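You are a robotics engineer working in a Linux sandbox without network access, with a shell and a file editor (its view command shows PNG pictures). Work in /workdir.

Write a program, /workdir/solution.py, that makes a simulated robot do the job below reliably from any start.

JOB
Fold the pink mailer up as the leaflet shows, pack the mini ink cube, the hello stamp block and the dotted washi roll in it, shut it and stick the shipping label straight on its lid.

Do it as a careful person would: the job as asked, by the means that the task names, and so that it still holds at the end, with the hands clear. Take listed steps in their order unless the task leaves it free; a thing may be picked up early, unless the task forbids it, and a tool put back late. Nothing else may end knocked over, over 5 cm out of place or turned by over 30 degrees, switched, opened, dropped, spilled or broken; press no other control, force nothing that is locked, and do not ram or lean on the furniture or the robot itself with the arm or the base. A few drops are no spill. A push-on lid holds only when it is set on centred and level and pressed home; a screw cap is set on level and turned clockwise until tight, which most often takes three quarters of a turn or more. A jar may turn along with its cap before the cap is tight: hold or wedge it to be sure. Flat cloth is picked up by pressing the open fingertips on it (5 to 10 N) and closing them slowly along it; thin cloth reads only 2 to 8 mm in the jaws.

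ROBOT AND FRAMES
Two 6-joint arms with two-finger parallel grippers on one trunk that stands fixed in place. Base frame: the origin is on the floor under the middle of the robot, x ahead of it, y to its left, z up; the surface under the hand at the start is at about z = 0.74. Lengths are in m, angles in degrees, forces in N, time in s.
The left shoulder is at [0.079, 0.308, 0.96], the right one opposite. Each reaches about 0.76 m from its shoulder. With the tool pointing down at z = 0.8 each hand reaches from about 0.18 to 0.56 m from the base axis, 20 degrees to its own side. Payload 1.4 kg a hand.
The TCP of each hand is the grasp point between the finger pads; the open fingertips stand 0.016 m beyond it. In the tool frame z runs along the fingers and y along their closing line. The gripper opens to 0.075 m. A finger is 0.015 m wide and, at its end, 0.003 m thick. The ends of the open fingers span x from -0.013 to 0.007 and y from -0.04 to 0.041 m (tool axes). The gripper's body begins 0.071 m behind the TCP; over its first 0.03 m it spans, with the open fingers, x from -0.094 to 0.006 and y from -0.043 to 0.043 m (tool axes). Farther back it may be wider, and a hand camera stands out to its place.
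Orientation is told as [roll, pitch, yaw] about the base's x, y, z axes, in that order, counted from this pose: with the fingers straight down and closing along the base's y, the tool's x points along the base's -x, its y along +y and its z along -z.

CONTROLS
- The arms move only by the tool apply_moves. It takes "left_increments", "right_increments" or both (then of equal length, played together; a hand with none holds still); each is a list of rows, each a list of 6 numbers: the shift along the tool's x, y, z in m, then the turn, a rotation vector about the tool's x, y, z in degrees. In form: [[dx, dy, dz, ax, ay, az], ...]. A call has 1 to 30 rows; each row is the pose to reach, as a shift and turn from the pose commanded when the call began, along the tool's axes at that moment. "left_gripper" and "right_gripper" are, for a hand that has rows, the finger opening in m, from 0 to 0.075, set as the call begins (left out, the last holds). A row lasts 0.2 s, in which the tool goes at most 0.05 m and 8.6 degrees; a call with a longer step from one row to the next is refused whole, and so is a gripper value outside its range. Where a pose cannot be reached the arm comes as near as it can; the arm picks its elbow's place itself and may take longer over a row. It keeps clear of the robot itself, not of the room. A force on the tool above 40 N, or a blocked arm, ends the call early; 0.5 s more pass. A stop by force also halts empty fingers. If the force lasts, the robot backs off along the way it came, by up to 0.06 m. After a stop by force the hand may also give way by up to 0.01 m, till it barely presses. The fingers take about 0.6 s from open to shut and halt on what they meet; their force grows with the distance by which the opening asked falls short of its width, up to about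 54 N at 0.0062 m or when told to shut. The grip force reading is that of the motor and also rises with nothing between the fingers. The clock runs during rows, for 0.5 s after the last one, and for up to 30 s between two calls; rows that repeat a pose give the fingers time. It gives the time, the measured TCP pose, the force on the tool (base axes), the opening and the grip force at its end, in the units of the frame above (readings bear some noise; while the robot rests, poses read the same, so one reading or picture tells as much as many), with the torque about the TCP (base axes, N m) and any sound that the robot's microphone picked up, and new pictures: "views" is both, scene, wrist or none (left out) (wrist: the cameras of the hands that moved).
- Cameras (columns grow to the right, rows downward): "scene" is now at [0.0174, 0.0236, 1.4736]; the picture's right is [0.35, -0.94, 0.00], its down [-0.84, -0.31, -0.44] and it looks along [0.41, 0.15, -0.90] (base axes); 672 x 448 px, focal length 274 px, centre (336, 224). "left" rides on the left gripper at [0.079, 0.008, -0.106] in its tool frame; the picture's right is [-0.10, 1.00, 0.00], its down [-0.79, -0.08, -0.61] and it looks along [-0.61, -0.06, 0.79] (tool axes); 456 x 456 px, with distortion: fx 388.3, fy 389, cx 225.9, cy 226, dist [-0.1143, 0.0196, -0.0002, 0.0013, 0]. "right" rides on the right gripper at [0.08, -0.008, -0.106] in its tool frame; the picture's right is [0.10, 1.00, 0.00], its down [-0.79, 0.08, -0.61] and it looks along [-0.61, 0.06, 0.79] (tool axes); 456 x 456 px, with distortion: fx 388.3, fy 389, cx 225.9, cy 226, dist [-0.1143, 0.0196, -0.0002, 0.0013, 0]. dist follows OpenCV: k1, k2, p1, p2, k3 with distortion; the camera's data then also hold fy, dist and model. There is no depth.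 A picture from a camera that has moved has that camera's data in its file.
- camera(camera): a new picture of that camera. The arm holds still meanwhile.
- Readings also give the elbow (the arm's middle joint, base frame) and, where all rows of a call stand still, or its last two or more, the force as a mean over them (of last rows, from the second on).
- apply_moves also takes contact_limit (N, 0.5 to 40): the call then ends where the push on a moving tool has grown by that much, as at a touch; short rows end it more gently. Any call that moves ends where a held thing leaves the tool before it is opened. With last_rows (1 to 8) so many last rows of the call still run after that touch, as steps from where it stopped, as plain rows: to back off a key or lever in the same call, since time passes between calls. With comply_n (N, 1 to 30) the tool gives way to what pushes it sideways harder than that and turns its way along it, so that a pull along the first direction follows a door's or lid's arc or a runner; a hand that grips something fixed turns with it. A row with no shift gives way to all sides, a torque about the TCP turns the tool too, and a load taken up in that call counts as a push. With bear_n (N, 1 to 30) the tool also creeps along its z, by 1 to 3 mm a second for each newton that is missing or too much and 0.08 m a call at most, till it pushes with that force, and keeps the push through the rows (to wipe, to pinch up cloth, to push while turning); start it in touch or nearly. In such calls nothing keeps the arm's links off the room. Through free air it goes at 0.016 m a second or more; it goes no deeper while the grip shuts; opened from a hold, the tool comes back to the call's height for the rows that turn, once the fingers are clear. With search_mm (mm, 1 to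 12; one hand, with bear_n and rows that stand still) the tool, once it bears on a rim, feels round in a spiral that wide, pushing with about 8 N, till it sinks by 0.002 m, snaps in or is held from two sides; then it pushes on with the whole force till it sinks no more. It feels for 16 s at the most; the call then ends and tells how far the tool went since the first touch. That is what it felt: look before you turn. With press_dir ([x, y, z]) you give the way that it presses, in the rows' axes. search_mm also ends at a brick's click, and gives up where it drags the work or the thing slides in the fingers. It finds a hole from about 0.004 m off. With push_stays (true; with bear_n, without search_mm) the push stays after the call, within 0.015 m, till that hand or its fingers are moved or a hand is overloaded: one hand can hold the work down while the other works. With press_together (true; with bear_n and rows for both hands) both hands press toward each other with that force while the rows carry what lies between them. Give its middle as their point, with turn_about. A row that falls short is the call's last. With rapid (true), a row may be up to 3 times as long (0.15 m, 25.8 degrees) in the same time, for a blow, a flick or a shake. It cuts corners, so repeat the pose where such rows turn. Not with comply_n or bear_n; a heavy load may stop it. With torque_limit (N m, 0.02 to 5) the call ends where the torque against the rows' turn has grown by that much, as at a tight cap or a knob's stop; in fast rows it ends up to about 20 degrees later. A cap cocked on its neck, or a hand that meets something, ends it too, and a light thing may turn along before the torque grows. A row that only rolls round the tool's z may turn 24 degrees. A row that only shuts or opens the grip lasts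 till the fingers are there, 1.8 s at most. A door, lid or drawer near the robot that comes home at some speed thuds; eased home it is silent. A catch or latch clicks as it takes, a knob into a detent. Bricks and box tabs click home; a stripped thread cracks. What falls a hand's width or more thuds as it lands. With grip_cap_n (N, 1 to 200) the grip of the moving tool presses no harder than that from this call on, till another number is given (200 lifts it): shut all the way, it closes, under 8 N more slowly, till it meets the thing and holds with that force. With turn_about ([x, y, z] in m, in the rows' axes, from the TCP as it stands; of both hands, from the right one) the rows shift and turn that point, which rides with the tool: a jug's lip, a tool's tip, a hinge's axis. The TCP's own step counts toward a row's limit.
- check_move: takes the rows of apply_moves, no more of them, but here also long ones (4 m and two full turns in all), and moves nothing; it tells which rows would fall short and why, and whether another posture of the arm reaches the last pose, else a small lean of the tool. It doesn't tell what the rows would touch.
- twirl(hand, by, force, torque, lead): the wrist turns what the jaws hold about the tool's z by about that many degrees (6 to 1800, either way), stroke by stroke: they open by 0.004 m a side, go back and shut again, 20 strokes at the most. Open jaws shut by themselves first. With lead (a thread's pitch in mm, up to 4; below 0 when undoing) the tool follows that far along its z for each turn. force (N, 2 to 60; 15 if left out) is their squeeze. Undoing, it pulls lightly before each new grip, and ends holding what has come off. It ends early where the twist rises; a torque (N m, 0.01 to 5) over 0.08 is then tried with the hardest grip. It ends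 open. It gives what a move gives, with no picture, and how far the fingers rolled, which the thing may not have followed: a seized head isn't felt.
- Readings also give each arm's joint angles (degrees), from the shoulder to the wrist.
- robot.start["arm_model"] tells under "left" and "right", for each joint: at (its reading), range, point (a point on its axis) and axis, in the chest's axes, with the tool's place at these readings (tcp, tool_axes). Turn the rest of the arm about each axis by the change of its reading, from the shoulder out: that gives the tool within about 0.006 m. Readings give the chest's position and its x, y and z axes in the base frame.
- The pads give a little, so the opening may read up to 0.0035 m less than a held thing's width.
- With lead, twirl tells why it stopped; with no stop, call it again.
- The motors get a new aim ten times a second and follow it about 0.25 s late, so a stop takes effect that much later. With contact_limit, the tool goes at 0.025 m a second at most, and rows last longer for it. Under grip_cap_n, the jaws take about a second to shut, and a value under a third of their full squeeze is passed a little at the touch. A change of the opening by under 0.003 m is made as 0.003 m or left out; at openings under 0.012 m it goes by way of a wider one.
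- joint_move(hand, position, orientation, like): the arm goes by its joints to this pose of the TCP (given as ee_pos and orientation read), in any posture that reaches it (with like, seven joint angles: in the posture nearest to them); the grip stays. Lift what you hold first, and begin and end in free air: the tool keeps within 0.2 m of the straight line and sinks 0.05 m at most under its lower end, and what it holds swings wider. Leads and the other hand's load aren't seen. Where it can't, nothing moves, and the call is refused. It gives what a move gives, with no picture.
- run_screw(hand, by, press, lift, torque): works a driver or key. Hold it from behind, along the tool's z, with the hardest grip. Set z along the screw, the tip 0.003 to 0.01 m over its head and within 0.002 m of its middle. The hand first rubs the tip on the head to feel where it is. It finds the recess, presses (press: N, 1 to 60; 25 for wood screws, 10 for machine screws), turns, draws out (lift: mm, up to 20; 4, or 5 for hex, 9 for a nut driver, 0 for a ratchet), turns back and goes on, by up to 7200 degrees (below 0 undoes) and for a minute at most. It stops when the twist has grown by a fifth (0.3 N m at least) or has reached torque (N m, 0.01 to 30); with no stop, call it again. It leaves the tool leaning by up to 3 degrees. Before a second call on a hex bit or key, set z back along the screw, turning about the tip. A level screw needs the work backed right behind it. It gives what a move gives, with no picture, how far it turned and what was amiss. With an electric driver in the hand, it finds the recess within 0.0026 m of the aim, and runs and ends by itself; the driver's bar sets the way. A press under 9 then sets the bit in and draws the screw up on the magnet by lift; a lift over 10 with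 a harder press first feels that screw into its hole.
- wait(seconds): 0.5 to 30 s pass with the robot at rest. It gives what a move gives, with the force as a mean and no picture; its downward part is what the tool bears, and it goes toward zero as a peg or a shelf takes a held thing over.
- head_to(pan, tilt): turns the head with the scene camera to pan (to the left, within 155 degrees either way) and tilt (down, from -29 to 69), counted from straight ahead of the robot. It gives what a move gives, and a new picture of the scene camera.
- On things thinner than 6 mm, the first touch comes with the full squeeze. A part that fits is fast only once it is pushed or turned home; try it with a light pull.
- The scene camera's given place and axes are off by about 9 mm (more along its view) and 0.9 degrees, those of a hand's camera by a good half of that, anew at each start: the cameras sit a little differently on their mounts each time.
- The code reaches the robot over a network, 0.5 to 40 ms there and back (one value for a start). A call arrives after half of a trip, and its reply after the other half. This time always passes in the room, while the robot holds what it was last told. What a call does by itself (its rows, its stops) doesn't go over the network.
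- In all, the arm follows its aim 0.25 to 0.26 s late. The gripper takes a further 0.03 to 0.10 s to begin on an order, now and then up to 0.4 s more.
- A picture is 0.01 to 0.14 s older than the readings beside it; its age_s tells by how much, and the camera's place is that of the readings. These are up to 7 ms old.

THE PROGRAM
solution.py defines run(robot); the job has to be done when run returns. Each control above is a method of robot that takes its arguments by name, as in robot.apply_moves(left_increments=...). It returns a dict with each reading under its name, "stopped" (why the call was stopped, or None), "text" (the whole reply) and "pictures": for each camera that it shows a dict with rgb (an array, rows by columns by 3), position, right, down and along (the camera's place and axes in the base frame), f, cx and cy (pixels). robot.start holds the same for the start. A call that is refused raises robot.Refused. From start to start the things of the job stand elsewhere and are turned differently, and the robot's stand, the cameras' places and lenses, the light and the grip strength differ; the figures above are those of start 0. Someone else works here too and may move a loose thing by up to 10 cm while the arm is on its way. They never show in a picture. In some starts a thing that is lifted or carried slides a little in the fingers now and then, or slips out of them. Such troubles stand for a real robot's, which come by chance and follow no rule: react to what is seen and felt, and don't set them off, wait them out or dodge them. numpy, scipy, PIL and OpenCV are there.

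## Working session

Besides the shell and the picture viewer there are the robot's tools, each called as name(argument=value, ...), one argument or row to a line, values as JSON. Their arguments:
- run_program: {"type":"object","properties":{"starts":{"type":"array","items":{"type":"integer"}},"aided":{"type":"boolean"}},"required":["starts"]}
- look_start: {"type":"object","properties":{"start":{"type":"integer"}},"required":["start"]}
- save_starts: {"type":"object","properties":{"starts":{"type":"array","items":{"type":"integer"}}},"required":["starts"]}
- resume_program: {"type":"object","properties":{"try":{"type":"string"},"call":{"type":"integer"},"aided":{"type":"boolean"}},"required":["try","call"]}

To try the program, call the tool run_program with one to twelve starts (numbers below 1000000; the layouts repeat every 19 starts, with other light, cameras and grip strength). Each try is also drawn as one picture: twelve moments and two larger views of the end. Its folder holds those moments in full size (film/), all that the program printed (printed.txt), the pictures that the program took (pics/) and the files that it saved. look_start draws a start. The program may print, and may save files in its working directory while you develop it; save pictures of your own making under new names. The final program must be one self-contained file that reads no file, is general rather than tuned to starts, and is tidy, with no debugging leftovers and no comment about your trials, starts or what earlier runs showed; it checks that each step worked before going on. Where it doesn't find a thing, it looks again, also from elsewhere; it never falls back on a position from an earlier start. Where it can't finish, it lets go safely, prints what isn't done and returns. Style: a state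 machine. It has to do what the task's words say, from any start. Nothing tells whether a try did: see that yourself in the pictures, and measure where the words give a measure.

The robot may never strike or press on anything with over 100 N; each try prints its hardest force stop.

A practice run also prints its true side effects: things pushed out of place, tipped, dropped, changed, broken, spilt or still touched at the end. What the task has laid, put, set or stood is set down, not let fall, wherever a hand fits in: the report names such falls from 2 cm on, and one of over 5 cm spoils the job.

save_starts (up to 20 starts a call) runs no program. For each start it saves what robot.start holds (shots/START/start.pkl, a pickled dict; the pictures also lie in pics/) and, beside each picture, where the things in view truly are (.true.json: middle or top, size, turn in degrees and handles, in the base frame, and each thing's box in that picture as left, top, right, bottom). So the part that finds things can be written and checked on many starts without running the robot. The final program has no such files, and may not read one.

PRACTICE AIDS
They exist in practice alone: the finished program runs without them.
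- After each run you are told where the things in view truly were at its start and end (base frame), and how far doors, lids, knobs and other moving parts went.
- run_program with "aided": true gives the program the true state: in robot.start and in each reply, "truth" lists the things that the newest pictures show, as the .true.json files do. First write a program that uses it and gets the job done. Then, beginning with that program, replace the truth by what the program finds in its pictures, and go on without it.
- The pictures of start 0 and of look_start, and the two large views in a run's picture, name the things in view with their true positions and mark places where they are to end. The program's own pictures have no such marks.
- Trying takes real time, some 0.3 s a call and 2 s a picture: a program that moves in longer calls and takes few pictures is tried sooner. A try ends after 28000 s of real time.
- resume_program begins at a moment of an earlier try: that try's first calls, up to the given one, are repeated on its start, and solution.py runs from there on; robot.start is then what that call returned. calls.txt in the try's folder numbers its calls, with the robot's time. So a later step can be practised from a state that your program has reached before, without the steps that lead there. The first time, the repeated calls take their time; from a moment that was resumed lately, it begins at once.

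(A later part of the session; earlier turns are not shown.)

```bash
cd /workdir && grep -n "!!" runs/117_start219/log.txt runs/117_start221/log.txt | cut -c1-150; grep -B12 -A3 "!! pack" runs/117_start221/log.txt | cut -c1-170; echo; grep -B9 -A3 "!! wing" runs/117_start219/log.txt | cut -c1-200; echo;  grep -B5 -A3 "!! pack" runs/117_start219/log.txt | cut -c1-200
```

```text
runs/117_start219/log.txt:542:!! pack: a move was cut short (the arm would meet the robot's body)
runs/117_start219/log.txt:644:!! wing: a move was cut short (stopped in row 3 (left hand): the arm was blocked; the commanded pose is now the measured
runs/117_start219/log.txt:821:!! The mailer is folded, packed, shut and labelled.
runs/117_start221/log.txt:387:!! pack: the washi roll is not in the fingers
runs/117_start221/log.txt:668:!! The mailer is folded, packed, shut and labelled.
[436] find teal s [393.3 396.8  -0.2] (array([393., 400.,   9.]), -180.0, 0)
[436] find tan s [501.7 464.6 -59. ] (array([501., 469.,   9.]), 121.0, 0)
[437] pick/travel l[147 247 41] e[-2.1 -1.7 -2 ] F[0 0 0] g74.9/0 W2/3 
[438] find purple l [506.5 359.9  -8.9] (array([512., 364.,   8.]), -43.0, 0)
[439] pack/pick l[143 248 28] e[-1.6 -1 -1.6] F[0 -0 0] g59.2/0 W2/2 
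[440] pack/pick l[142 248 6] e[-2.3 -0.8 -1.3] F[1 -0 -1] g59.2/0 W2/2 
[441] pick/settle l[144 250 7] e[0 0.6 0.1] F[0 -0 0] g59.2/0 W5/3 
[442] pack/pick l[146 251 9] e[2 1.6 1.7] F[-0 -0 0] g41.3/10 W2/3 purple:512,365,9,-43
[443] pick/carry l[144 251 13] e[-0.1 1.7 -2 ] F[-1 -1 2] g41.3/11 W4/2 purple:510,364,13,-43
[444] pack/carry l[141 250 32] e[-3.6 1.4 -3.3] F[0 -0 1] g41.3/11 W4/3 purple:506,364,31,-43 t1
  call 445 apply_moves stopped in row 11 (left hand): the held thing left the tool; the commanded pose is now the measured one [-1.5, 1.6, 0.0] [0.2, 0.4, -1.1]
[446] pack/carry l[19 175 35] e[-0.6 0 0.1] F[1 0 -1] g0.0/44 W5/2 purple:387,294,8,-51
!! pack: the washi roll is not in the fingers
== 446 pack right f1 t=620.4
[447] put_back/open_and_rise l[18 176 35] e[-1.6 1.1 -0.4] F[1 -0 -2] g11.9/0 W1/2 
[448] put_back/open_and_rise l[19 175 75] e[-1.4 0.2 0.2] F[2 0 -2] g11.9/0 W3/2 

[676] settle/settle r[-53 -40 36] e[-1.3 0.8 -1.2] F[-0 -2 2] g33.9/0 W3/2 
[677] settle/settle r[-49 -41 38] e[2 -0.7 0.7] F[-0 1 -1] g33.9/0 W3/4 
[678] settle/settle r[-52 -41 37] e[-0.3 -0.3 -0 ] F[0 -0 0] g33.9/0 W3/2 
[679] pinch_wall/pinch r[-53 -40 37] e[-1 0.8 0.1] F[0 -1 1] g2.7/34 W3/1 lo:90 :T367,-96,-10 z1 t0 tan:347,-126,13,-10 purple:394,-95,11,-132
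[680] hold_front_wall/pinch_wall r[-52 -39 38] e[-0.5 2 0.8] F[0 -1 -13] g2.7/33 W3/18 :T367,-96,-10 tan:347,-126,12,-10
[681] travel/travel l[62 132 130] e[-4.3 -2.4 8 ] F[1 -1 -2] g0.0/34 W3/17 lo:89
[683] look ls box [366.9 -94.4 -10. ] T367,-96,-10 agr 0.91 55/217 front=90(90) back=90(89) lid=-1(1) flap=1 lo=89(89) lt=81(80) li=98 lfe=90 lbe=90 lw=2(0) ro=89(90) rt=81(80) ri=98(99) rfe=90 rbe=90
  call 684 apply_moves stopped in row 3 (left hand): the arm was blocked; the commanded pose is now the measured one [5.3, -0.2, 0.2] [0.6, 0.3, 0.0]
[684] fold_wing/bend_far l[66 129 123] e[0 0 0] F[0 0 0] g0.0/35 W5/1 :T366,-93,-10 z2 t1 teal:355,-63,14,-100 t1 tan:346,-123,13,-10 t1 purple:393,-92,13,-132 t1
!! wing: a move was cut short (stopped in row 3 (left hand): the arm was blocked; the commanded pose is now the measured one)
== 684 wing left f1 t=988.5
[685] recover/back_off l[65 128 123] e[-0.3 -0.9 -0.2] F[0 0 0] g0.0/36 W2/1 teal:354,-63,13,-100 t1
[686] recover/back_off l[66 129 172] e[0.5 0 1.5] F[-0 -0 -0] g0.0/35 W8/1 :T366,-94,-10 z1 t1 teal:354,-64,13,-100 t1 tan:346,-124,13,-10 t1 purple:393,-92,12,-132 t1

[594] pack/pick r[-69 -424 4] e[-1.4 1.3 -1.6] F[-0 1 2] g33.6/16 W2/1 tan:227,-501,10,-90
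[595] pick/carry r[-67 -425 15] e[-0.3 0.7 0.7] F[0 -1 -2] g33.4/16 W2/4 lo:89 tan:228,-502,20,-90 t1
[596] pack/carry r[-67 -424 34] e[0 1.1 0.2] F[0 -0 -1] g33.4/16 W2/3 tan:228,-502,39,-90
  call 597 apply_moves {'right hand out of reach, approached as far as the arm can': "row 9 (row 9: the arm would meet the robot's body; short by 0.015 m and 5.0 degrees)"}
[597] pack/carry r[-43 -321 33] e[0 0 0] F[0 0 0] g33.4/16 W1/4 tan:269,-404,39,-57
!! pack: a move was cut short (the arm would meet the robot's body)
== 597 pack left f1 t=861.4
[598] put_back/carry r[-42 -319 87] e[0.3 1.6 2.4] F[1 -1 -4] g33.4/16 W2/3 tan:269,-402,94,-56 t1
[599] put_back/carry r[-67 -423 85] e[-0.3 2.9 0.4] F[0 -1 -2] g33.4/16 W3/3 lo:90 tan:228,-500,92,-89
```

```bash
cd /workdir && for s in 209 210 217; do grep -B4 "not in the fingers" runs/116_start$s/log.txt | cut -c1-170; done; sed -n 1,141p src/55_hand.py
```

```text
[429] pick/carry l[14 288 14] e[-0.7 -0.1 -1.4] F[-1 -0 2] g39.6/11 W4/3 purple:365,406,18,118 t1
[430] pack/carry l[14 287 35] e[-1.3 -0.9 -0.5] F[1 0 -1] g39.6/11 W3/3 purple:365,405,39,118 t1
  call 431 apply_moves stopped in row 7 (left hand): the held thing left the tool; the commanded pose is now the measured one [-0.1, 0.7, -0.8] [0.1, 0.3, 0.0]
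[432] pack/carry l[19 176 36] e[-1 0.6 0.9] F[3 -0 -4] g0.0/14 W2/1 purple:363,359,8,112
!! pack: the washi roll is not in the fingers
[62] transfer/pick l[225 200 6] e[1.5 -2.1 -0.1] F[-0 0 0] g41.8/15 W4/2 teal:572,203,9,100
[63] pick/carry l[223 200 8] e[-0.5 -1.8 -6.1] F[-1 1 3] g41.8/16 W4/3 teal:569,203,11,100 t1
  call 64 apply_moves stopped in row 2 (left hand): the held thing left the tool; the commanded pose is now the measured one [1.0, -0.6, -1.0] [0.6, -0.1, -0.4]
[65] transfer/carry l[226 197 33] e[2.7 -4.6 1.4] F[-0 1 0] g0.0/26 W4/3 teal:570,203,9,101
!! make_room: the ink cube is not in the fingers
[478] pack/pick l[57 321 7] e[1.4 -1.6 1.5] F[0 1 -1] g41.6/16 W1/1 teal:408,315,9,-170
[479] pick/carry l[55 321 14] e[-0.7 -2.2 0.5] F[0 1 -1] g41.6/16 W4/2 teal:406,314,16,-170
  call 480 apply_moves stopped in row 2 (left hand): the held thing left the tool; the commanded pose is now the measured one [0.1, 1.5, -0.9] [-0.2, -0.4, 0.8]
[481] pack/carry l[56 320 34] e[0.1 -3 0.7] F[0 1 -1] g0.0/0 W2/3 teal:405,315,9,-169
!! pack: the ink cube is not in the fingers
# ---------------------------------------------------------------------------------------------
# Keeping clear of the room

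FEEDER = ((-16, 106), (-60, 60), (0, 74))  # in the label's frame
LEAFLET_FOOT, LEAFLET_SLOPE = 235.0, 0.535  # it leans back behind the mat
BOOTH_WALLS = 574.0  # to either side of the mat's middle


class Room:
    """Where things are, and whether an arm can go among them."""

    def __init__(self, body):
        self.body, self.tracker = body, body.tracker
        self.mat = None
        self.load = None  # the hand that holds an item, the item, and the pose in which it was taken
        self.label = Thing("shipping label", "white", (75, 50, 75), 180, ground=["black"])
        self.items = [Item("washi roll", "purple", (41, 41, 17), 15, 17, berth=(26, 3), lean=45),
                      Item("ink cube", "teal", (42, 42, 18), 90, 9, berth=(-20, 28), lean=26),
                      Item("stamp block", "tan", (52, 34, 19), 180, 15, berth=(-16, -33), lean=28)]
        self.fixed, self.parked = None, {}
        self.shyness = 0  # extra distance from the robot's base

    def find_mat(self):
        view = self.body.view("scene")
        self.mat = find_mat(view, self.tracker.evidence(view, "green"))
        self.furnish()
        return view

    def furnish(self):
        """Takes note of the walls, the leaflet and whatever else stands behind the mat, and of the label's feeder."""
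        leaflet = [(LEAFLET_FOOT + LEAFLET_SLOPE * (z + 9) + x, y, z) for x, y, z in lattice((0, 2), (-215, 215), (0, 258))]
        walls = [lattice((-700, 460), side * (BOOTH_WALLS + vec(0, 1)), (0, 520)) for side in (1, -1)]
        lumps = [place(self.mat, lump) for lump in (leaflet, lattice((280, 282), (-520, 520), (0, 110)), *walls)]
        if self.label.pose is not None:
            lumps.append(place(self.label.pose, lattice(*FEEDER)))
        self.fixed = skin(lumps + [lattice(*BASE_PLATE + self.shyness * vec(-1, 1))], 16)
        for hand in HANDS:
            poses = [stance((270, y * SIDE[hand], 200), 180) for y in range(450, 200, -15)]
            self.parked[hand] = next((pose for pose in poses if self.allows(
                hand, [pose, shifted(pose, 20 * SIDE[hand] * EY)], OPEN, self.fixed, 25)), poses[-1])

    def keep_from_base(self, shyness):
        if shyness != self.shyness and self.mat is not None:
            self.shyness = shyness
            self.furnish()

    def other_arm(self, hand):
        other = OTHER[hand]
        return skin(arm_lumps(other, self.body.chain(other, self.body.joints(other)), self.body.gap(other)), 20)

    def obstacles(self, hand, but=None):
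        """Points on everything except one thing and the hand's own arm."""
        things = [thing.points() for thing in (*self.items, self.label) if thing.pose is not None and thing is not but]
        return np.vstack([self.fixed, card_points(self.tracker.panels()), self.other_arm(hand), *things])

    def room_at(self, hand, joints, gap, points, enough=-np.inf):
        """The least clearance from the points and the mat over a list of joint angles, as far as it is enough."""
        least, corners = np.inf, hand_shape(hand, round(gap))[2]
        for q in joints:
            chain = self.body.chain(hand, q)
            least = min(least, clearance(hand, chain, gap, points), place(chain.pose, corners)[:, 2].min() + 3)
            if least < enough:
                break
        return least

    def allows(self, hand, poses, gap, points, margin=5.0):
        """Whether the hand reaches the poses and keeps a margin from the points there."""
        if min(solve_arm(hand, pose)[1] for pose in poses) < 0:
            return False
        joints, spare = zip(*(self.body.joints_for(hand, pose) for pose in poses))
        return min(spare) > 4 and self.room_at(hand, joints, gap, points, margin) >= margin

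    def travel(self, hand, pose, gap):
        """Takes a free hand to a pose by the first of several ways that keeps clear of everything."""
        start, points = self.body.goal(hand), self.obstacles(hand)
        ways = [[start, pose]]
        detours = ((20, 0), (60, 0), (20, 60), (60, 60), (110, 0), (110, 70), (40, 140), (110, 140), (180, 70))
        for level, (rise, aside) in itertools.product(sorted((start[2, 3], pose[2, 3]), reverse=True), detours):
            first, last = (shifted(end, vec(0, aside * SIDE[hand], max(level + rise - end[2, 3], 0))) for end in (start, pose))
            ways += [[start, last, pose], [start, first, pose], [start, first, last, pose]]
        ways += [[start, shifted(start, 50 * EZ), self.parked[hand], shifted(pose, vec(0, aside * SIDE[hand], 70)), pose]
                 for aside in (0, 70)]
        ends = [self.body.joints_for(hand, end)[0] for end in (start, pose)]
        wanted, best, chosen = min(14.0, self.room_at(hand, ends, gap, points)) - 2, -np.inf, None
        for way in itertools.takewhile(lambda _: best < wanted, ways):
            joints, spare = zip(*(self.body.joints_for(hand, stop) for stop in way))
            if min(spare[1:]) >= 1:
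                path = np.vstack([np.linspace(a, b, int(np.abs((a - b) * (2, 2, 2, 1, 1, 0.7)).max() / 4) + 3)[1:]
                                  for a, b in zip(joints, joints[1:])])
                room = self.room_at(hand, path, gap, points, best)
                if room > best:
                    best, chosen = room, way
        require(best > min(wanted, 4) - 3, f"the {hand} hand finds no free way")
        for stop in chosen[1:]:
            self.body.swing({hand: stop}, {hand: gap})

    def park(self, hand):
        self.travel(hand, self.parked[hand], OPEN)

    def vantage(self, hand, target, camera_side, lean, towards, distance):
        """Brings a hand's camera to look at a point, if there is room for that. Returns the picture or None."""
        rotation = stance(target, SIDE[hand] * camera_side, (lean, SIDE[hand] * towards))
        pose = rotation @ frame(-place(CAMERA_MOUNT[hand], distance * EZ))
        if not self.allows(hand, [pose], OPEN, self.obstacles(hand), 24):
            return None
        self.travel(hand, pose, OPEN)
        return self.body.view(hand)

    def sees(self, thing, view):
        if view is None:
            return False
        hidden = self.tracker.robot_mask(view)
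        if thing is not self.label:
            hidden = np.maximum(hidden, view.mask_of([place(self.label.pose, lattice((-45, 106), *FEEDER[1:]))], 2))
        found = thing.find(view, hidden, self.mat)
        if found and PANELS["floor"].covers(place(inverse(self.tracker.box), [thing.pose[:3, 3]]))[0]:
            thing.find(view, hidden, self.mat, CARD)
        return found

    def search(self, thing):
        """Finds a thing with the scene camera, or else by looking over the mat with the hands' cameras."""
        view = self.body.view("scene")
        if self.sees(thing, view):
            return
        for hand in HANDS:
            self.park(hand)
        view = self.body.view("scene")
        if self.sees(thing, view):
            return
        spots = place(self.mat, lattice((-130, 10, 150), (-320, -160, 0, 160, 320), [thing.height]))
        hidden = view.read(cv2.blur(1 - view.tinted("green") - view.tinted("pink"), (45, 45)), spots)
        moved = 0 if thing.pose is None else norm(spots - thing.pose[:3, 3])
        for spot in spots[np.argsort(moved / 200 - hidden)]:
            hand = "left" if spot[1] > 0 else "right"
            home = SIDE[hand] * atan2(*(SHOULDER[hand] - spot)[1::-1])
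            bearings = [(home + side, -18, home + side) for side in (0, -90, 60)] + [(home, 12, home), (90, 30, -40), (90, 25, 0)]
            views = (self.vantage(hand, spot, *bearing, 270) for bearing in bearings)
            if self.sees(thing, next((view for view in views if view), None)):
                return
        raise Trouble(f"the {thing.name} is nowhere to be seen")
```

```bash
cd /workdir && grep -A32 "!! wing" runs/117_start219/log.txt | cut -c1-150; grep -n "def fold_wing" -B1 -A26 src/58_strokes.py; sed -n 191,290p src/55_hand.py
```

```text
!! wing: a move was cut short (stopped in row 3 (left hand): the arm was blocked; the commanded pose is now the measured one)
== 684 wing left f1 t=988.5
[685] recover/back_off l[65 128 123] e[-0.3 -0.9 -0.2] F[0 0 0] g0.0/36 W2/1 teal:354,-63,13,-100 t1
[686] recover/back_off l[66 129 172] e[0.5 0 1.5] F[-0 -0 -0] g0.0/35 W8/1 :T366,-94,-10 z1 t1 teal:354,-64,13,-100 t1 tan:346,-124,13,-10 t1 purple:3
[687] back_off/let_go r[-54 -38 38] e[0.1 -0.5 -0.3] F[-0 0 0] g2.7/34 W7/2 :T366,-94,-10 z1 t0 teal:354,-64,13,-100 tan:346,-124,13,-10 purple:393,-9
[688] back_off/let_go r[-53 -38 37] e[0.7 -1.1 -0.5] F[-0 0 0] g29.8/0 W6/2 :T367,-94,-10 teal:355,-64,12,-100 tan:346,-124,12,-10 purple:394,-92,11,-
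[689] back_off/let_go r[-55 -40 80] e[-0.8 -3.4 -2.9] F[-0 1 1] g29.8/0 W7/4 
[690] recover/back_off r[-56 -45 77] e[-0.8 -4.3 -3.2] F[-0 1 0] g29.8/0 W7/2 
[692] travel/travel l[-0 225 123] e[-0.4 0.3 -2.2] F[-0 0 1] g75.0/0 W4/3 
[694] travel/travel r[-53 -40 84] e[-1.6 0.2 0.5] F[0 1 -1] g33.8/0 W4/3 
[696] look rs box [365.9 -92.3  -9.9] T367,-94,-10 agr 0.93 7/249 front=90(90) back=90(89) lid=-1(1) flap=1(1) lo=89(89) lt=81(80) li=98 lfe=90 lbe=90
[697] wing/hold_front_wall r[-53 -42 36] e[-1.9 -1.1 -0.9] F[0 -0 0] g33.8/0 W5/3 
[698] settle/settle r[-51 -40 36] e[0.5 0.1 -0.9] F[-0 -1 1] g33.8/0 W3/0 
[699] settle/settle r[-52 -40 38] e[-0.2 0.3 1.1] F[0 1 -2] g33.8/0 W4/3 
[700] settle/settle r[-52 -41 37] e[-0.8 -0.8 -0.1] F[0 1 -1] g33.8/0 W4/2 
[701] pinch_wall/pinch r[-53 -42 35] e[-1.4 -1.4 -1.8] F[-0 0 1] g2.7/33 W4/1 :T366,-94,-10 z1 t0 teal:354,-64,12,-100 tan:346,-124,13,-10 purple:393,
[702] hold_front_wall/pinch_wall r[-53 -42 36] e[-1.8 -1.4 -1.5] F[0 0 -14] g2.7/33 W5/13 :T366,-94,-10 tan:346,-124,12,-10 purple:393,-92,11,-132
[703] travel/travel l[62 131 130] e[-5.1 -3.8 7.8] F[1 -0 -1] g0.0/38 W9/16 
[705] look ls box [366.  -92.3  -9.9] T366,-94,-10 agr 0.92 61/213 front=90(90) back=90(89) lid=-1(1) flap=1 lo=89(89) lt=81(80) li=98 lfe=90 lbe=90 l
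[706] fold_wing/bend_far l[72 102 106] e[-0.3 0.1 3.7] F[0 -0 -1] g0.0/38 W2/14 
[707] fold_wing/bend_far l[38 105 101] e[-2.1 -1.6 -0.5] F[-2 0 0] g0.0/37 W11/15 front:91 lo:90 lbe:90 lw:14 rbe:90 :T366,-94,-10 z2 t1 teal:354,-64,
[708] fold_wing/bend_far l[18 93 99] e[-2.2 -2.9 0.4] F[-2 -1 0] g0.0/38 W7/17 lw:55 :T366,-94,-10 z2 t2 teal:354,-64,13,-100 t2 tan:346,-124,14,-10 t
[709] fold_wing/bend_far l[12 71 103] e[-1.2 -2.2 0.3] F[-0 -1 1] g0.0/38 W5/16 front:90 back:91 lw:94 :T366,-94,-10 teal:354,-64,12,-100 tan:346,-124
[710] fold_wing/bend_far l[22 54 103] e[1 0.4 -0.8] F[0 -1 1] g0.0/38 W3/15 back:90 lid:-3 lw:126 rbe:89
[711] fold_wing/bend_far l[41 37 110] e[4.3 -3.1 5.6] F[1 -0 0] g0.0/37 W5/15 back:89 lid:-5 lo:89 lbe:89 lw:161
[712] fold_wing/bend_far l[40 38 107] e[3.1 -1.2 3 ] F[1 0 -0] g0.0/38 W3/15 lw:158
[714] fold_wing/bend_far l[50 137 122] e[-4 -3.4 0 ] F[1 1 0] g0.0/38 W11/14 lw:93
[717] look lrs box [365.4 -92.8 -10.3] T366,-94,-10 agr 0.79 94/23/221 front=90(90) back=90(89) lid=-2(-2) flap=1 lo=89(89) lt=81(80) li=98 lfe=90 lbe
== 717 wing right f0 t=1036.9
[718] travel/let_go r[-52 -42 35] e[-1.5 -1.3 -1.8] F[-0 -0 1] g2.7/33 W6/4 lid:-2 lo:90 :T366,-94,-10 z1 t0 tan:346,-124,13,-10 purple:393,-92,12,-13
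[719] travel/let_go r[-52 -42 35] e[-1.5 -1.3 -1.8] F[-0 -0 1] g29.8/0 W8/1 lo:89 :T366,-94,-10 tan:346,-124,12,-10 purple:393,-92,11,-132
[720] travel/let_go r[-51 -41 83] e[-0.1 -0.6 1.4] F[0 2 -2] g29.8/0 W8/2 
[722] travel/travel r[-51 -39 145] e[-0.5 1 -0.3] F[0 -1 1] g75.0/0 W7/3 lo:90
178-
179:def fold_wing(hand):
180-    """The finger keeps well inside the wing's edge while it points along the wing, and later pushes a little outwards
181-    so as not to slide towards the crease."""
182-    start = hand.angle("wing")
183-
184-    def pose(wing):
185-        lean, towards, radius = between(wing, (0, 52, 82, 36), (25, 54, 83, 33), (50, 56, 84, 33), (90, 58, 105, 38),
186-                                        (120, 58, 135, 37), (160, 58, 165, 37))
187-        sway = min(0.6 * max(wing - start, 0), np.interp(wing, (20, 50, 90, 160), (12, 10, 0, -5.5)))  # the lid gives way
188-        point = on("left wing", (LID_HINGE + 48, WING_HINGE + radius, -6), back=90, lid=sway, left_wing=wing)
189-        return stance(point, 170, (lean, towards))
190-
191-    def push(wing):
192-        force, behind = between(wing, (0, 0, 0), (15, 2.8, 0), (45, 3, 0), (80, 3, 15), (110, 2.2, 0))
193-        return *(-force * polar(wing - behind)), 0
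194-
195-    bend_far(hand, pose, push, start - 5, 160, (-5, 32, 20))
196-
197-
198-def at_flat_ear(angle, radius=47, up=0, tilt=-2):
199-    return stance((-72, EAR_HINGE + radius * cos(angle), radius * sin(angle) + up), 180, (tilt, 90), at=(0, -1.8, 0))
200-
201-
202-def pry_front_ear(hand, force):
203-    hand.approach(at_flat_ear(0, 56, 30))
204-    hand.go(at_flat_ear(0, 55, 10))
205-    hand.go(at_flat_ear(0, 54, 1), speed=40)

    def gap(self):
        return self.body.gap(self.name)

    def angle(self, crease):
        return self.tracker.angles[f"{self.name} {crease}"]

    def expect(self, angles):
        for crease, angle in angles.items():
            self.tracker.expect(f"{self.name} {crease}", angle, 4)

    def roomiest(self, poses, gap, force):
        """The pose for pressing down in which the hand is clearest of its limits, the room and the other arm.
        The robot also keeps the pose that is asked for, which lies deeper, well away from its base."""
        name, other, body = self.name, OTHER[self.name], self.body
        points, base = np.vstack([self.room.fixed, self.room.other_arm(name)]), skin([lattice(*BASE_PLATE)], 16)
        other_chain = body.chain(other, body.joints(other))

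        def room(pose):
            q, spare = body.joints_for(name, self.world(pose))
            asked = Chain(name, q + give_for(name, q, -force * EZ))
            upper_arm = skin(arm_lumps(name, asked, gap)[-1:], 20)
            return min(spare, clearance(name, body.chain(name, q), gap, points), clearance(name, asked, gap, base) - 13,
                       clearance(other, other_chain, body.gap(other), upper_arm))

        return max(poses, key=room)

    def travel(self, pose, gap=0):
        self.let_go()
        self.room.travel(self.name, self.world(pose), gap)
        self.at_work = False

    def park(self):
        self.travel(self.local(self.room.parked[self.name]), OPEN)

    def approach(self, pose, gap=0):
        """Goes to a pose near the mailer and looks from there; follows if the mailer has been moved."""
        for _ in range(3):
            self.travel(pose, gap)
            self.room.look([self.name])
            if apart(self.here(), pose)[0] < 8:
                return
        raise Trouble("the mailer does not stay in its place")

    def go(self, *poses, push=(0, 0, 0), **options):
        self.at_work = True
        self.body.move(self.name, *map(self.world, poses), push=np.array(push, float) @ self.axes().T, **options)

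    def by(self, *shift, **options):
        self.go(shifted(self.here(), vec(*shift)), **options)

    def stroke(self, poses, pushes, speed=60.0, **options):
        """Goes through poses, each with its own push."""
        last, was = self.here(), self.body.arms[self.name].push @ self.axes()
        rows, forces = [], []
        for pose, push in zip(poses, np.array(pushes, float)):
            steps = in_steps({self.name: [last, pose]}, speed * ROW_TIME, 6)[self.name]
            rows += steps
            forces += list(np.linspace(was, push, len(steps) + 1)[1:])
            last, was = pose, push
        self.go(*rows, push=forces, speed=1.5 * speed, **options)

    def settle(self):
        self.body.settle(self.name)

    def pinch(self, force, **options):
        self.body.grip(self.name, 0, grip_cap_n=force, **options)

    def dwell(self, seconds):
        self.body.note(self.body.robot.wait(seconds=seconds))

    def let_go(self):
        """Ends a hold and lifts the hand off."""
        if self.holds:
            pinching, self.holds = self.holds == "pinch", None
            self.go(self.here())
            if pinching:
                self.go(self.here(), gap=30, grip_cap_n=200)
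            self.by(0, 0, 45 if pinching else 20)
            self.body.arms[self.name].in_step = False

    def back_off(self):
        """Draws the hand out from wherever a failed step has left it."""
        caught = self.at_work and not self.holds
        self.let_go()
        self.at_work, here = False, self.body.pose(self.name)
        self.body.move(self.name, here)
        if caught or norm(card_points(self.tracker.panels()) - here[:3, 3]).min() < 25:
            ways = [shifted(here @ frame((up - 48) * EZ), up * EZ) for up in (0, 24, 48)]
            free = (way for way in ways if self.room.allows(self.name, [way], self.gap(), self.room.fixed))
            self.body.move(self.name, next(free, ways[-1]), speed=40)
        self.body.arms[self.name].in_step = False

    def stand_by(self):
        """Waits beside the mailer, with the camera on it."""
        self.travel(stance((0, 225, 125), 90, (20, 90)), OPEN)
```

```bash
cd /workdir && cat src/50_motion.py
```

```text
# ---------------------------------------------------------------------------------------------
# Moving the arms

JOINT_DRAG = vec(0.28, 0.68, 0.54, 0.36, 0.48, 0.38)  # degrees by which friction holds a joint back
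JOINT_GIVE = np.degrees(1 / vec(80, 80, 80, 10, 10, 10))  # degrees per N m
ROW_TIME = 0.2


def in_steps(paths, shift, twist):
    """Splits the legs of equally long paths alike, so that no step is longer than given."""
    steps = {hand: [] for hand in paths}
    for leg in range(len(next(iter(paths.values()))) - 1):
        spans = np.array([apart(poses[leg], poses[leg + 1]) for poses in paths.values()])
        count = max(1, int(np.ceil((spans / (shift, twist)).max() - 0.05)))
        for hand, poses in paths.items():
            steps[hand] += [blend(poses[leg], poses[leg + 1], (k + 1) / count) for k in range(count)]
    return steps


def shortfall(reply):
    """Why a move fell well short, if it did."""
    for reason, length, angle in re.findall(r"([^:;(]*);? short by ([\d.]+) m and ([\d.]+) degrees", reply["text"]):
        if float(length) > 0.008 or float(angle) > 6:
            return reason.strip() or "out of reach"
    return None


def tip_levers(hand, q):
    chain = Chain(hand, q)
    return chain.levers(chain.pose[:3, 3]) / 1000


def give_for(hand, q, push):
    """How far the joints are told to go beyond q for the sake of a push."""
    return tip_levers(hand, q) @ push * (JOINT_GIVE + JOINT_FLEX)


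class Arm:
    """What one arm has been told."""

    def __init__(self, hand, reply):
        self.hand = hand
        self.goal = read_joints(reply, hand)
        self.command = read_pose(reply, hand)
        self.heading = np.zeros(6)
        self.trim = np.zeros(6)
        self.push = np.zeros(3)
        self.in_step = False

    def give(self):
        return give_for(self.hand, self.goal, self.push)


class Body:
    """Moves the fingertips along true paths, allowing for the arms' errors, friction and give."""

    def __init__(self, robot, tracker):
        self.robot, self.tracker, self.reply = robot, tracker, robot.start
        self.arms = {hand: Arm(hand, self.reply) for hand in HANDS}
        self.greens = dict.fromkeys((*HANDS, "scene"), MAT_COLOUR)
        self.clicked = False

    # -- readings

    def note(self, reply):
        self.reply = reply
        self.clicked |= "click" in str(reply.get("heard"))

    def chain(self, hand, q):
        return true_chain(hand, q, self.tracker.errors(hand), self.arms[hand].heading[0])

    def torques(self, hand):
        arm = self.arms[hand]
        return (arm.goal + arm.give() - read_joints(self.reply, hand)) / JOINT_GIVE

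    def force(self, hand):
        """What the fingertips exert, told from how far the soft joints are held back."""
        levers = tip_levers(hand, self.arms[hand].goal)
        return np.linalg.solve(levers.T * JOINT_GIVE @ levers, levers.T * JOINT_GIVE @ self.torques(hand))

    def joints(self, hand):
        return read_joints(self.reply, hand) - JOINT_FLEX * self.torques(hand)

    def pose(self, hand):
        """Where the hand is."""
        return self.chain(hand, self.joints(hand)).pose

    def goal(self, hand):
        """Where the hand was last sent."""
        return true_chain(hand, self.arms[hand].goal, self.tracker.errors(hand)).pose

    def gap(self, hand):
        return 1000 * self.reply[hand + "_finger_gap"]

    def view(self, name):
        picture = self.robot.camera(camera=name)["pictures"][name]
        view = View(name, picture, {hand: self.joints(hand) for hand in HANDS},
                    {hand: self.arms[hand].heading[0] for hand in HANDS}, {hand: self.gap(hand) for hand in HANDS})
        self.greens[name] = view.balance(self.greens[name])
        self.tracker.aim(view)
        return view

    def joints_for(self, hand, pose):
        """The joint readings at which the hand truly has a pose, and their room to the limits.
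        Where the wrist would be just past a limit, it stays inside and the hand leans a little instead."""
        asked, errors = pose, self.tracker.errors(hand)
        for _ in range(3):
            q, room = solve_arm(hand, asked)
            asked = Chain(hand, q).pose @ inverse(true_chain(hand, q, errors).pose) @ pose
        q, room = solve_arm(hand, asked)
        wrist = np.clip(q[3:], *(JOINT_RANGE[3:] + (3, -3)).T)
        if not 0 < np.abs(wrist - q[3:]).max() < 24:
            return q, room
        q[3:] = wrist
        for _ in range(5):
            chain = true_chain(hand, q, errors)
            levers = np.radians(chain.levers(chain.pose[:3, 3])[:3])
            q[:3] += levers @ np.linalg.solve(levers.T @ levers + 0.1 * np.eye(3), (pose - chain.pose)[:3, 3])
        return solve_arm(hand, Chain(hand, q).pose)

    # -- commands

    def command_for(self, hand, q, push):
        """The pose to ask for, so that the joints come to q and the fingertips exert push."""
        arm = self.arms[hand]
        heading = np.clip(arm.heading + (q - arm.goal) / 0.06, -1, 1)
        arm.trim *= (1 - np.abs(heading - arm.heading) / 2) * np.exp(-np.abs(q - arm.goal) / 3)
        arm.goal, arm.heading, arm.push = q, heading, push
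        lead = JOINT_DRAG * heading + arm.trim + arm.give()
        lead[0] += JOINT_PLAY[0] * heading[0]
        return Chain(hand, q + lead).pose

    def send(self, commands, grips=None, **options):
        """Plays lists of commanded poses, one a row. Card that slides in the fingers only interrupts them, and so does
        one jolt to a hand that holds the mailer down, as from card that snaps into place."""
        to_tcp = frame(-TIP_BEYOND_TCP * EZ)
        holding = [hand for hand, arm in self.arms.items() if hand not in commands and norm(arm.push) > 10]
        excuses = 6 * ["left the tool"] + [f"({hand} hand): the force" for hand in holding]
        while len(next(iter(commands.values()))):
            commands = in_steps({hand: [self.arms[hand].command] + poses for hand, poses in commands.items()}, 46, 8)
            arguments = dict(options)
            for hand, poses in commands.items():
                back = inverse(self.arms[hand].command @ to_tcp)
                steps = [back @ pose @ to_tcp for pose in poses[:30]]
                arguments[hand + "_increments"] = [[*(step[:3, 3] / 1000).tolist(), *rotvec_of(step[:3, :3]).tolist()]
                                                   for step in steps]
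                if hand in (grips or {}):
                    arguments[hand + "_gripper"] = float(np.clip(grips[hand], 0, OPEN)) / 1000
            try:
                self.note(self.robot.apply_moves(**arguments))
                problem = self.reply["stopped"] or shortfall(self.reply)
            except self.robot.Refused as refusal:
                problem = str(refusal)
            excuse = problem and next((words for words in excuses if words in problem), None)
            if excuse:
                excuses.remove(excuse)
                done = int(re.search(r"row (\d+)", problem + " row 1").group(1)) - 1
                for hand, arm in self.arms.items():
                    commands.setdefault(hand, [arm.command] * len(poses))
                    arm.command = read_pose(self.reply, hand)
            elif problem:
                for hand in HANDS if self.reply["stopped"] else commands:
                    self.arms[hand] = Arm(hand, self.reply)
                raise Trouble(f"a move was cut short ({problem})")
            else:
                done = 30
                for hand, poses in commands.items():
                    self.arms[hand].command = poses[:30][-1]
            commands = {hand: poses[done:] for hand, poses in commands.items()}

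    def play(self, joint_paths, pushes=None, grips=None, **options):
        """Plays joint paths together; a hand's push changes evenly to its new value."""
        count = max(len(path) for path in joint_paths.values())
        commands = {}
        for hand, path in joint_paths.items():
            path = list(path) + [path[-1]] * (count - len(path))
            push = np.asarray((pushes or {}).get(hand, np.zeros(3)), float)
            if push.ndim == 1:
                old = self.arms[hand].push
                push = [old + (push - old) * min(1.0, (k + 1) / min(count, 2)) for k in range(count)]
            commands[hand] = [self.command_for(hand, q, push[min(k, len(push) - 1)]) for k, q in enumerate(path)]
        self.send(commands, grips, **options)

    def follow(self, paths, speed=60.0, pushes=None, grips=None, **options):
        """Leads the hands straight through their lists of poses, in step with each other."""
        legs = max(len(path) for path in paths.values())
        stops = {hand: [self.goal(hand)] + list(path) + [path[-1]] * (legs - len(path)) for hand, path in paths.items()}
        joint_paths = {hand: [] for hand in paths}
        for hand, poses in in_steps(stops, speed * ROW_TIME, min(6.0, speed / 8)).items():
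            for pose in poses:
                q, room = self.joints_for(hand, pose)
                if room < 1:
                    raise Trouble(f"the {hand} hand cannot reach {pose[:3, 3].round()}")
                joint_paths[hand].append(q)
        self.play(joint_paths, pushes, grips, **options)

    def move(self, hand, *poses, speed=60.0, push=(0, 0, 0), gap=None, **options):
        self.follow({hand: poses}, speed, {hand: push}, None if gap is None else {hand: gap}, **options)

    def grip(self, hand, gap, **options):
        """Sets the fingers' opening and waits for them."""
        self.send({hand: [self.arms[hand].command] * 2}, {hand: gap}, **options)

    def settle(self, *hands, within=0.7, tries=3):
        """Trims the command until the free hands are where they were sent."""
        for _ in range(tries):
            astray = [hand for hand in hands if apart(self.pose(hand), self.goal(hand))[0] > within]
            for hand in astray:
                arm = self.arms[hand]
                miss = arm.goal - read_joints(self.reply, hand)
                miss[0] += JOINT_PLAY[0] * arm.heading[0]
                turned_back = (miss * arm.heading < 0) & (np.abs(miss) > 0.08)
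                arm.trim = np.where(turned_back, 0, arm.trim + miss)
                arm.heading = np.where(turned_back, np.sign(miss), arm.heading)
            if astray:
                self.play({hand: [self.arms[hand].goal] for hand in astray})

    def get_in_step(self, hand):
        """Makes the commanded pose known again by naming it outright. Needs free air."""
        pose = read_pose(self.reply, hand)
        position = (place(pose, -TIP_BEYOND_TCP * EZ) + MAT_HEIGHT * EZ) / 1000
        try:
            self.note(self.robot.joint_move(hand=hand, position=position.tolist(), like=self.reply[hand + "_joint angles"],
                                            orientation=list(self.reply[hand + "_orientation"])))
        except self.robot.Refused:
            return
        self.arms[hand] = Arm(hand, self.reply)
        self.arms[hand].command, self.arms[hand].in_step = pose, True

    def swing(self, targets, grips=None, speed=130.0):
        """Takes free hands to poses by turning their joints evenly."""
        ends, count = {}, 1
        for hand, pose in targets.items():
            if not self.arms[hand].in_step:
                self.get_in_step(hand)
            ends[hand], room = self.joints_for(hand, pose)
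            if room < 1:
                raise Trouble(f"the {hand} hand cannot reach {pose[:3, 3].round()}")
            poses = [Chain(hand, q).pose for q in np.linspace(self.arms[hand].goal, ends[hand], 9)]
            spans = np.array([apart(a, b) for a, b in zip(poses, poses[1:])])
            count = max(count, int(np.ceil(8 * (spans / (speed * ROW_TIME, 6.5)).max())))
        shares = np.r_[np.arange(1, count), count - 0.4, count - 0.1, count] / count
        self.play({hand: self.arms[hand].goal + np.outer(shares, q - self.arms[hand].goal) for hand, q in ends.items()},
                  grips=grips)
```

```bash
cd /workdir && cat > tmp/t5.py <<'E'
import sys; sys.path.insert(0,'dev')
from mv import *
d=rundir(sys.argv[1]); Q={}; G={'left':0,'right':3}
for n,w,h,a,q,wf in moves(d):
    Q[h]=q
    if int(sys.argv[2])<=n<=int(sys.argv[3]):
        a=unplain(a); tr=tracker_at(d,n); o=OTHER[h]
        C={k:true_chain(k,Q[k],tr.errors(k)) for k in Q}
        pts=skin(arm_lumps(o,C[o],3),10)
        print(n,w,h,q.round(),'dq',(q-a.goal).round(1),'arms',round(clearance(h,C[h],0,pts)),'card',round(clearance(h,C[h],0,card_points(tr.panels()))))
E
dev/py tmp/t5.py 117.219 680 712 | grep -v settle; grep -n "JOINT_RANGE =" src/*.py; grep -n "def arm_lumps" -B28 -A30 src/10_geometry.py
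```

```text
680 hold_front_wall/pinch_wall right [ 21.  10. 146.  -1.  55. -54.] dq [ 0.4  0.4 -0.4  1.1  0.1  0.3] arms 30 card -3
681 travel/travel left [17. 63. 44. 75. 37. -2.] dq [ 0.3 -0.6 -0.7  1.8  0.4 -0. ] arms 30 card 16
684 fold_wing/bend_far left [18. 64. 44. 73. 36. -2.] dq [0. 0. 0. 0. 0. 0.] arms 30 card 13
685 recover/back_off left [18. 64. 44. 73. 36. -2.] dq [ 0.1  0.1 -0.1  0.1 -0.   0.1] arms 30 card 12
686 recover/back_off left [17. 64. 32. 85. 36. -2.] dq [-0.  -0.1 -0.2  0.  -0.  -0. ] arms 30 card 30
687 back_off/let_go right [ 21.  10. 146.  -2.  54. -54.] dq [ 0.  -0.   0.   0.1  0.2 -0. ] arms 30 card -2
688 back_off/let_go right [ 21.  10. 146.  -2.  54. -54.] dq [ 0.  -0.  -0.   0.1  0.5  0.1] arms 30 card -2
689 back_off/let_go right [ 21.   1. 142.  12.  55. -54.] dq [-0.2  0.4 -0.2  0.8  0.6 -0. ] arms 30 card 18
690 recover/back_off right [ 21.   1. 142.  13.  56. -54.] dq [-0.2  0.2 -0.   0.7  1.   0. ] arms 30 card 16
692 travel/travel left [ 23.  26.  93.  56.  69. -75.] dq [ 0.1  0.2  0.2 -0.2 -0.   0.2] arms 30 card 30
694 travel/travel right [ 21.  -0. 142.  12.  55. -54.] dq [ 0.  -0.3  0.2  0.1  0.1  0.2] arms 30 card 21
697 wing/hold_front_wall right [ 21.  10. 147.  -2.  55. -54.] dq [ 0.3 -0.1  0.2  0.1  0.2  0.2] arms 30 card -2
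701 pinch_wall/pinch right [ 21.  10. 147.  -3.  55. -54.] dq [-0.3  0.2  0.3 -0.2 -0.1 -0.1] arms 30 card 0
702 hold_front_wall/pinch_wall right [ 21.  10. 147.  -2.  55. -54.] dq [-0.2  0.3  0.4  0.5  0.3 -0.1] arms 30 card -3
703 travel/travel left [17. 62. 45. 74. 36. -2.] dq [ 0.4 -0.4 -0.8  2.   0.1 -0.3] arms 30 card 14
706 fold_wing/bend_far left [20. 65. 45. 66. 36.  3.] dq [ 0.2 -0.3 -0.4  0.6  0.2 -0.3] arms 30 card 11
707 fold_wing/bend_far left [20. 55. 67. 54. 35.  4.] dq [ 0.4  0.3 -0.1  0.6 -0.2  0.4] arms 30 card -3
708 fold_wing/bend_far left [22. 46. 87. 34. 33. 11.] dq [ 0.5  0.4 -0.6  1.  -0.5  0.1] arms 30 card -4
709 fold_wing/bend_far left [ 28.  28. 120. -15.  49.  27.] dq [ 0.4  0.2 -0.4  0.4 -0.5  0.1] arms 30 card 10
710 fold_wing/bend_far left [ 41.  21. 130. -30.  83.  26.] dq [ 0.2  0.2  0.1 -0.7  0.3  0.3] arms 30 card 21
711 fold_wing/bend_far left [ 52.  25. 120. -22. 111.  22.] dq [ 0.1 -0.  -0.3 -1.2  0.   0. ] arms 26 card 9
712 fold_wing/bend_far left [ 52.  25. 120. -22. 112.  22.] dq [ 0.2  0.1 -0.4 -0.5  0.4 -0.1] arms 27 card 9
src/10_geometry.py:146:JOINT_RANGE = np.array([[-148, 173], [-88, 118], [2, 175], [-88, 88], [2, 178], [-118, 118]], float)
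```

```bash
cd /workdir && cat > tmp/t6.py <<'E'
import sys; sys.path.insert(0,'dev')
from mv import *
d=rundir('117.219'); D=pickle.load(open(d+'/u0683.pkl','rb')); V=unplain(D['views']); tr=unplain(D['post']); v=V[-1]; tr.aim(v)
mat=pickle.load(open(sorted(glob.glob(d+'/f05*tan.pkl'))[-1],'rb'))['a'][1]
class Fk: tracker=tr
walls=[place(mat,lattice((-700, 460), side * (BOOTH_WALLS + vec(0, 1)), (0, 520))) for side in (1,-1)]
back=place(mat,lattice((280, 282), (-520, 520), (0, 110)))
ch=tr.chain('left',v); print(plan_of(mat),clearance('left',ch,0,skin(walls,10)),clearance('left',ch,0,skin([back],10)),place(inverse(mat),ch.points).round())
cv2.imwrite('tmp/m.png',cv2.resize(v.rgb[...,::-1],None,fx=1.5,fy=1.5))
E
dev/py tmp/t6.py
```

```text
[ 243.5 -267.5  -45.3] -1.1703790753547736 30.0 [[-532.  267.  211.]
 [-514.  277.  212.]
 [-306.  385.  332.]
 [ -83.  501.  318.]
 [ -85.  500.  244.]
 [ -85.  500.  244.]]
```

```bash
cd /workdir && cat dev/wall.py; dev/py dev/wall.py 117.219 115.200 2>&1 | cut -c1-900; grep -n "def bend_far" -A24 src/58_strokes.py
```

```text
"""wall.py RUN.START CKCALL : least wall distance of goal / actual arm per stroke"""
import sys; sys.path.insert(0,'dev')
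from at import *
import builtins
np.set_printoptions(precision=1,suppress=True,linewidth=200)
run=sys.argv[1]; job=job_at(run,int(sys.argv[2])); M=inverse(job.room.mat)
last=None
for n,w,h,a,q,wf in moves(rundir(run)):
    a=unplain(a)
    def far(q):
        c=true_chain(h,q,job.tracker.errors(h)); p=place(M,np.vstack(arm_lumps(h,c,0)))
        return np.abs(p[:,1]).max()
    g,r=far(a.goal),far(q)
    if max(g,r)>float(sys.argv[3]): sys.stdout.write(f"{n} {w} {h} goal {g:.0f} actual {r:.0f}\n")
Traceback (most recent call last):
  File "/workdir/dev/wall.py", line 6, in <module>
    run=sys.argv[1]; job=job_at(run,int(sys.argv[2])); M=inverse(job.room.mat)
                                    ~~~^^^^^^^^^^^^^
ValueError: invalid literal for int() with base 10: '115.200'
137:def bend_far(hand, pose, push, start, end, way_in):
138-    """Leads a small panel from one angle to another, harder where it lags, holds it there and lets it spring back."""
139-    hand.approach(shifted(pose(start - 20), way_in))
140-    hand.go(shifted(pose(start - 20), 18 * EY), pose(start - 20))
141-    angles, extra = np.linspace(start - 10, end, int((end - start) / 10) + 2), np.zeros(3)
142-    for stage in np.array_split(angles, len(angles) // 4 + 1):
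143-        for part in (stage, stage[-1:], stage[-1:]):
144-            hand.go(*map(pose, part), push=[push(angle) + extra for angle in part])
145-            if norm(hand.miss()) < 7.5:
146-                break
147-            extra -= np.clip(hand.miss() / 10, -1, 1)
148-        extra /= 2
149-    followed = norm(hand.miss()) < 14
150-    hand.dwell(8)
151-    hand.go(*map(pose, range(140, 9, -10)), shifted(pose(0), way_in), speed=80)
152-    require(followed, "the card did not follow the finger")
153-
154-
155-def tuck_back_ear(hand, end):
156-    back = hand.tracker.angles["back"]
157-
158-    def pose(ear):
159-        lean, towards, height, sag = between(
160-            ear, (0, 42, 83, 10, 0), (22, 48, 84, 10, 0), (45, 50, 85, 12, 0), (68, 55, 90, 17, 0), (85, 60, 102, 22, 0),
161-            (92, 54, 135, 27, 0), (105, 45, 155, 27, 0), (130, 45, 164, 26, 6), (160, 45, 173, 25, 8))
```

```bash
cd /workdir && ls runs/117_start219/c0[12]* runs/115_start200/c0[12]* | tr '\n' ' '; for r in 117.219 115.200; do c=$(ls runs/${r%.*}_start${r#*.}/c02*.pkl | head -1 | sed 's/.*c0\([0-9]*\).pkl/\1/'); dev/py dev/wall.py $r $c 550; grep "look" runs/${r%.*}_start${r#*.}/log.txt | sed 's/^\(\[[0-9]*\]\).* T\([-0-9,]*\) agr.*/\1\2/' | awk 'NR%4==0' | tr '\n' ' '; echo; done;  grep -n "def slide_tray" -A16 src/58_strokes.py
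```

```text
runs/115_start200/c0105.pkl runs/115_start200/c0131.pkl runs/115_start200/c0157.pkl runs/115_start200/c0189.pkl runs/115_start200/c0222.pkl runs/115_start200/c0250.pkl runs/115_start200/c0267.pkl runs/115_start200/c0297.pkl runs/117_start219/c0109.pkl runs/117_start219/c0135.pkl runs/117_start219/c0161.pkl runs/117_start219/c0193.pkl runs/117_start219/c0225.pkl runs/117_start219/c0253.pkl runs/117_start219/c0270.pkl 412 travel/travel left goal 573 actual 574
422 tuck_back_ear/bend_far left goal 572 actual 574
681 travel/travel left goal 582 actual 579
684 fold_wing/bend_far left goal 576 actual 576
685 recover/back_off left goal 576 actual 576
686 recover/back_off left goal 576 actual 577
703 travel/travel left goal 583 actual 579
706 fold_wing/bend_far left goal 556 actual 554
714 fold_wing/bend_far left goal 581 actual 578
[59]254,-219,-42 [157] look rs box [334.  -94.9  -9.9] T336,-97,-9 z1 t0 agr 0.87 11/176  [183]336,-96,-9 [211]334,-103,-6 [225]363,-93,-10 [253]363,-93,-10 [288]364,-93,-9 [317] look rs box [362.4 -92.2  -9.6] T364,-94,-10 z1 t0 agr 0.95 13/260 front=43(44) back=67(68) lid=2(1) flap=-0~2(1) lfe=-1(0) lbe=-1(-2) rt=1~2 rfe=79~6 rbe=94~4(91) [355]364,-94,-10 [414]367,-95,-10 [442]367,-95,-10 [513]367,-96,-10 [586]367,-96,-10 [669]367,-96,-10 [705]366,-94,-10 [747]369,-94,-10 [777]387,-83,-2 [838] look lrs box [384.9 -78.9  -1.8]  agr 0.95 220/83/249 front=88(89) back=90(91) lid=91(92) flap=89(88) lo=89(90) lt=81(80) li=98(99) lfe=90 lbe=90 lw=90(93) ro=89(90) rt=81(80) ri=98(99) rfe=90(89) rbe=90 rw=90(95) 
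408 travel/travel left goal 559 actual 560
418 tuck_back_ear/bend_far left goal 557 actual 559
422 travel/travel left goal 557 actual 559
610 travel/travel left goal 567 actual 568
621 fold_wing/bend_far left goal 564 actual 566
[57]254,-219,-42 [153]343,-100,-10 [179]345,-100,-9 [208]342,-107,-7 [222]358,-103,-8 [250]358,-103,-8 [285]358,-103,-8 [314] look rs box [ 361.  -102.5   -8.2] T358,-103,-8 z1 t0 agr 0.89 0/278 front=39(43) back=69(69) lid=1(1) flap=0~2(1) lfe=-2(0) lbe=-0(-8) rfe=79~5 rbe=90~3(92) rw=1(0) [351]360,-104,-9 [410]361,-105,-9 [440]361,-104,-9 [508]361,-105,-9 [568]361,-105,-9 [612]360,-105,-9 [654]360,-104,-8 [684]380,-96,0 [743]380,-96,0 
55:def slide_tray(hand, goal):
56-    """Takes the tray along by the wall that is held."""
57-    hand.go(hand.here())
58-    hand.body.move(hand.name, goal @ inverse(hand.tracker.box) @ hand.body.goal(hand.name), speed=30)
59-    hand.tracker.put_box(*plan_of(goal), 10, 8)
60-    hand.let_go()
61-    hand.room.look([hand.name])
62-
63-
64-def pinch_wall(hand):
65-    hand.holds = "pinch"
66-    hand.pinch(30)
67-    require(0.5 < hand.gap() < 9, "the front wall is not in the fingers")
68-    hand.go(hand.here(), push=-14 * EZ)
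69-
70-
71-# ---------------------------------------------------------------------------------------------
```

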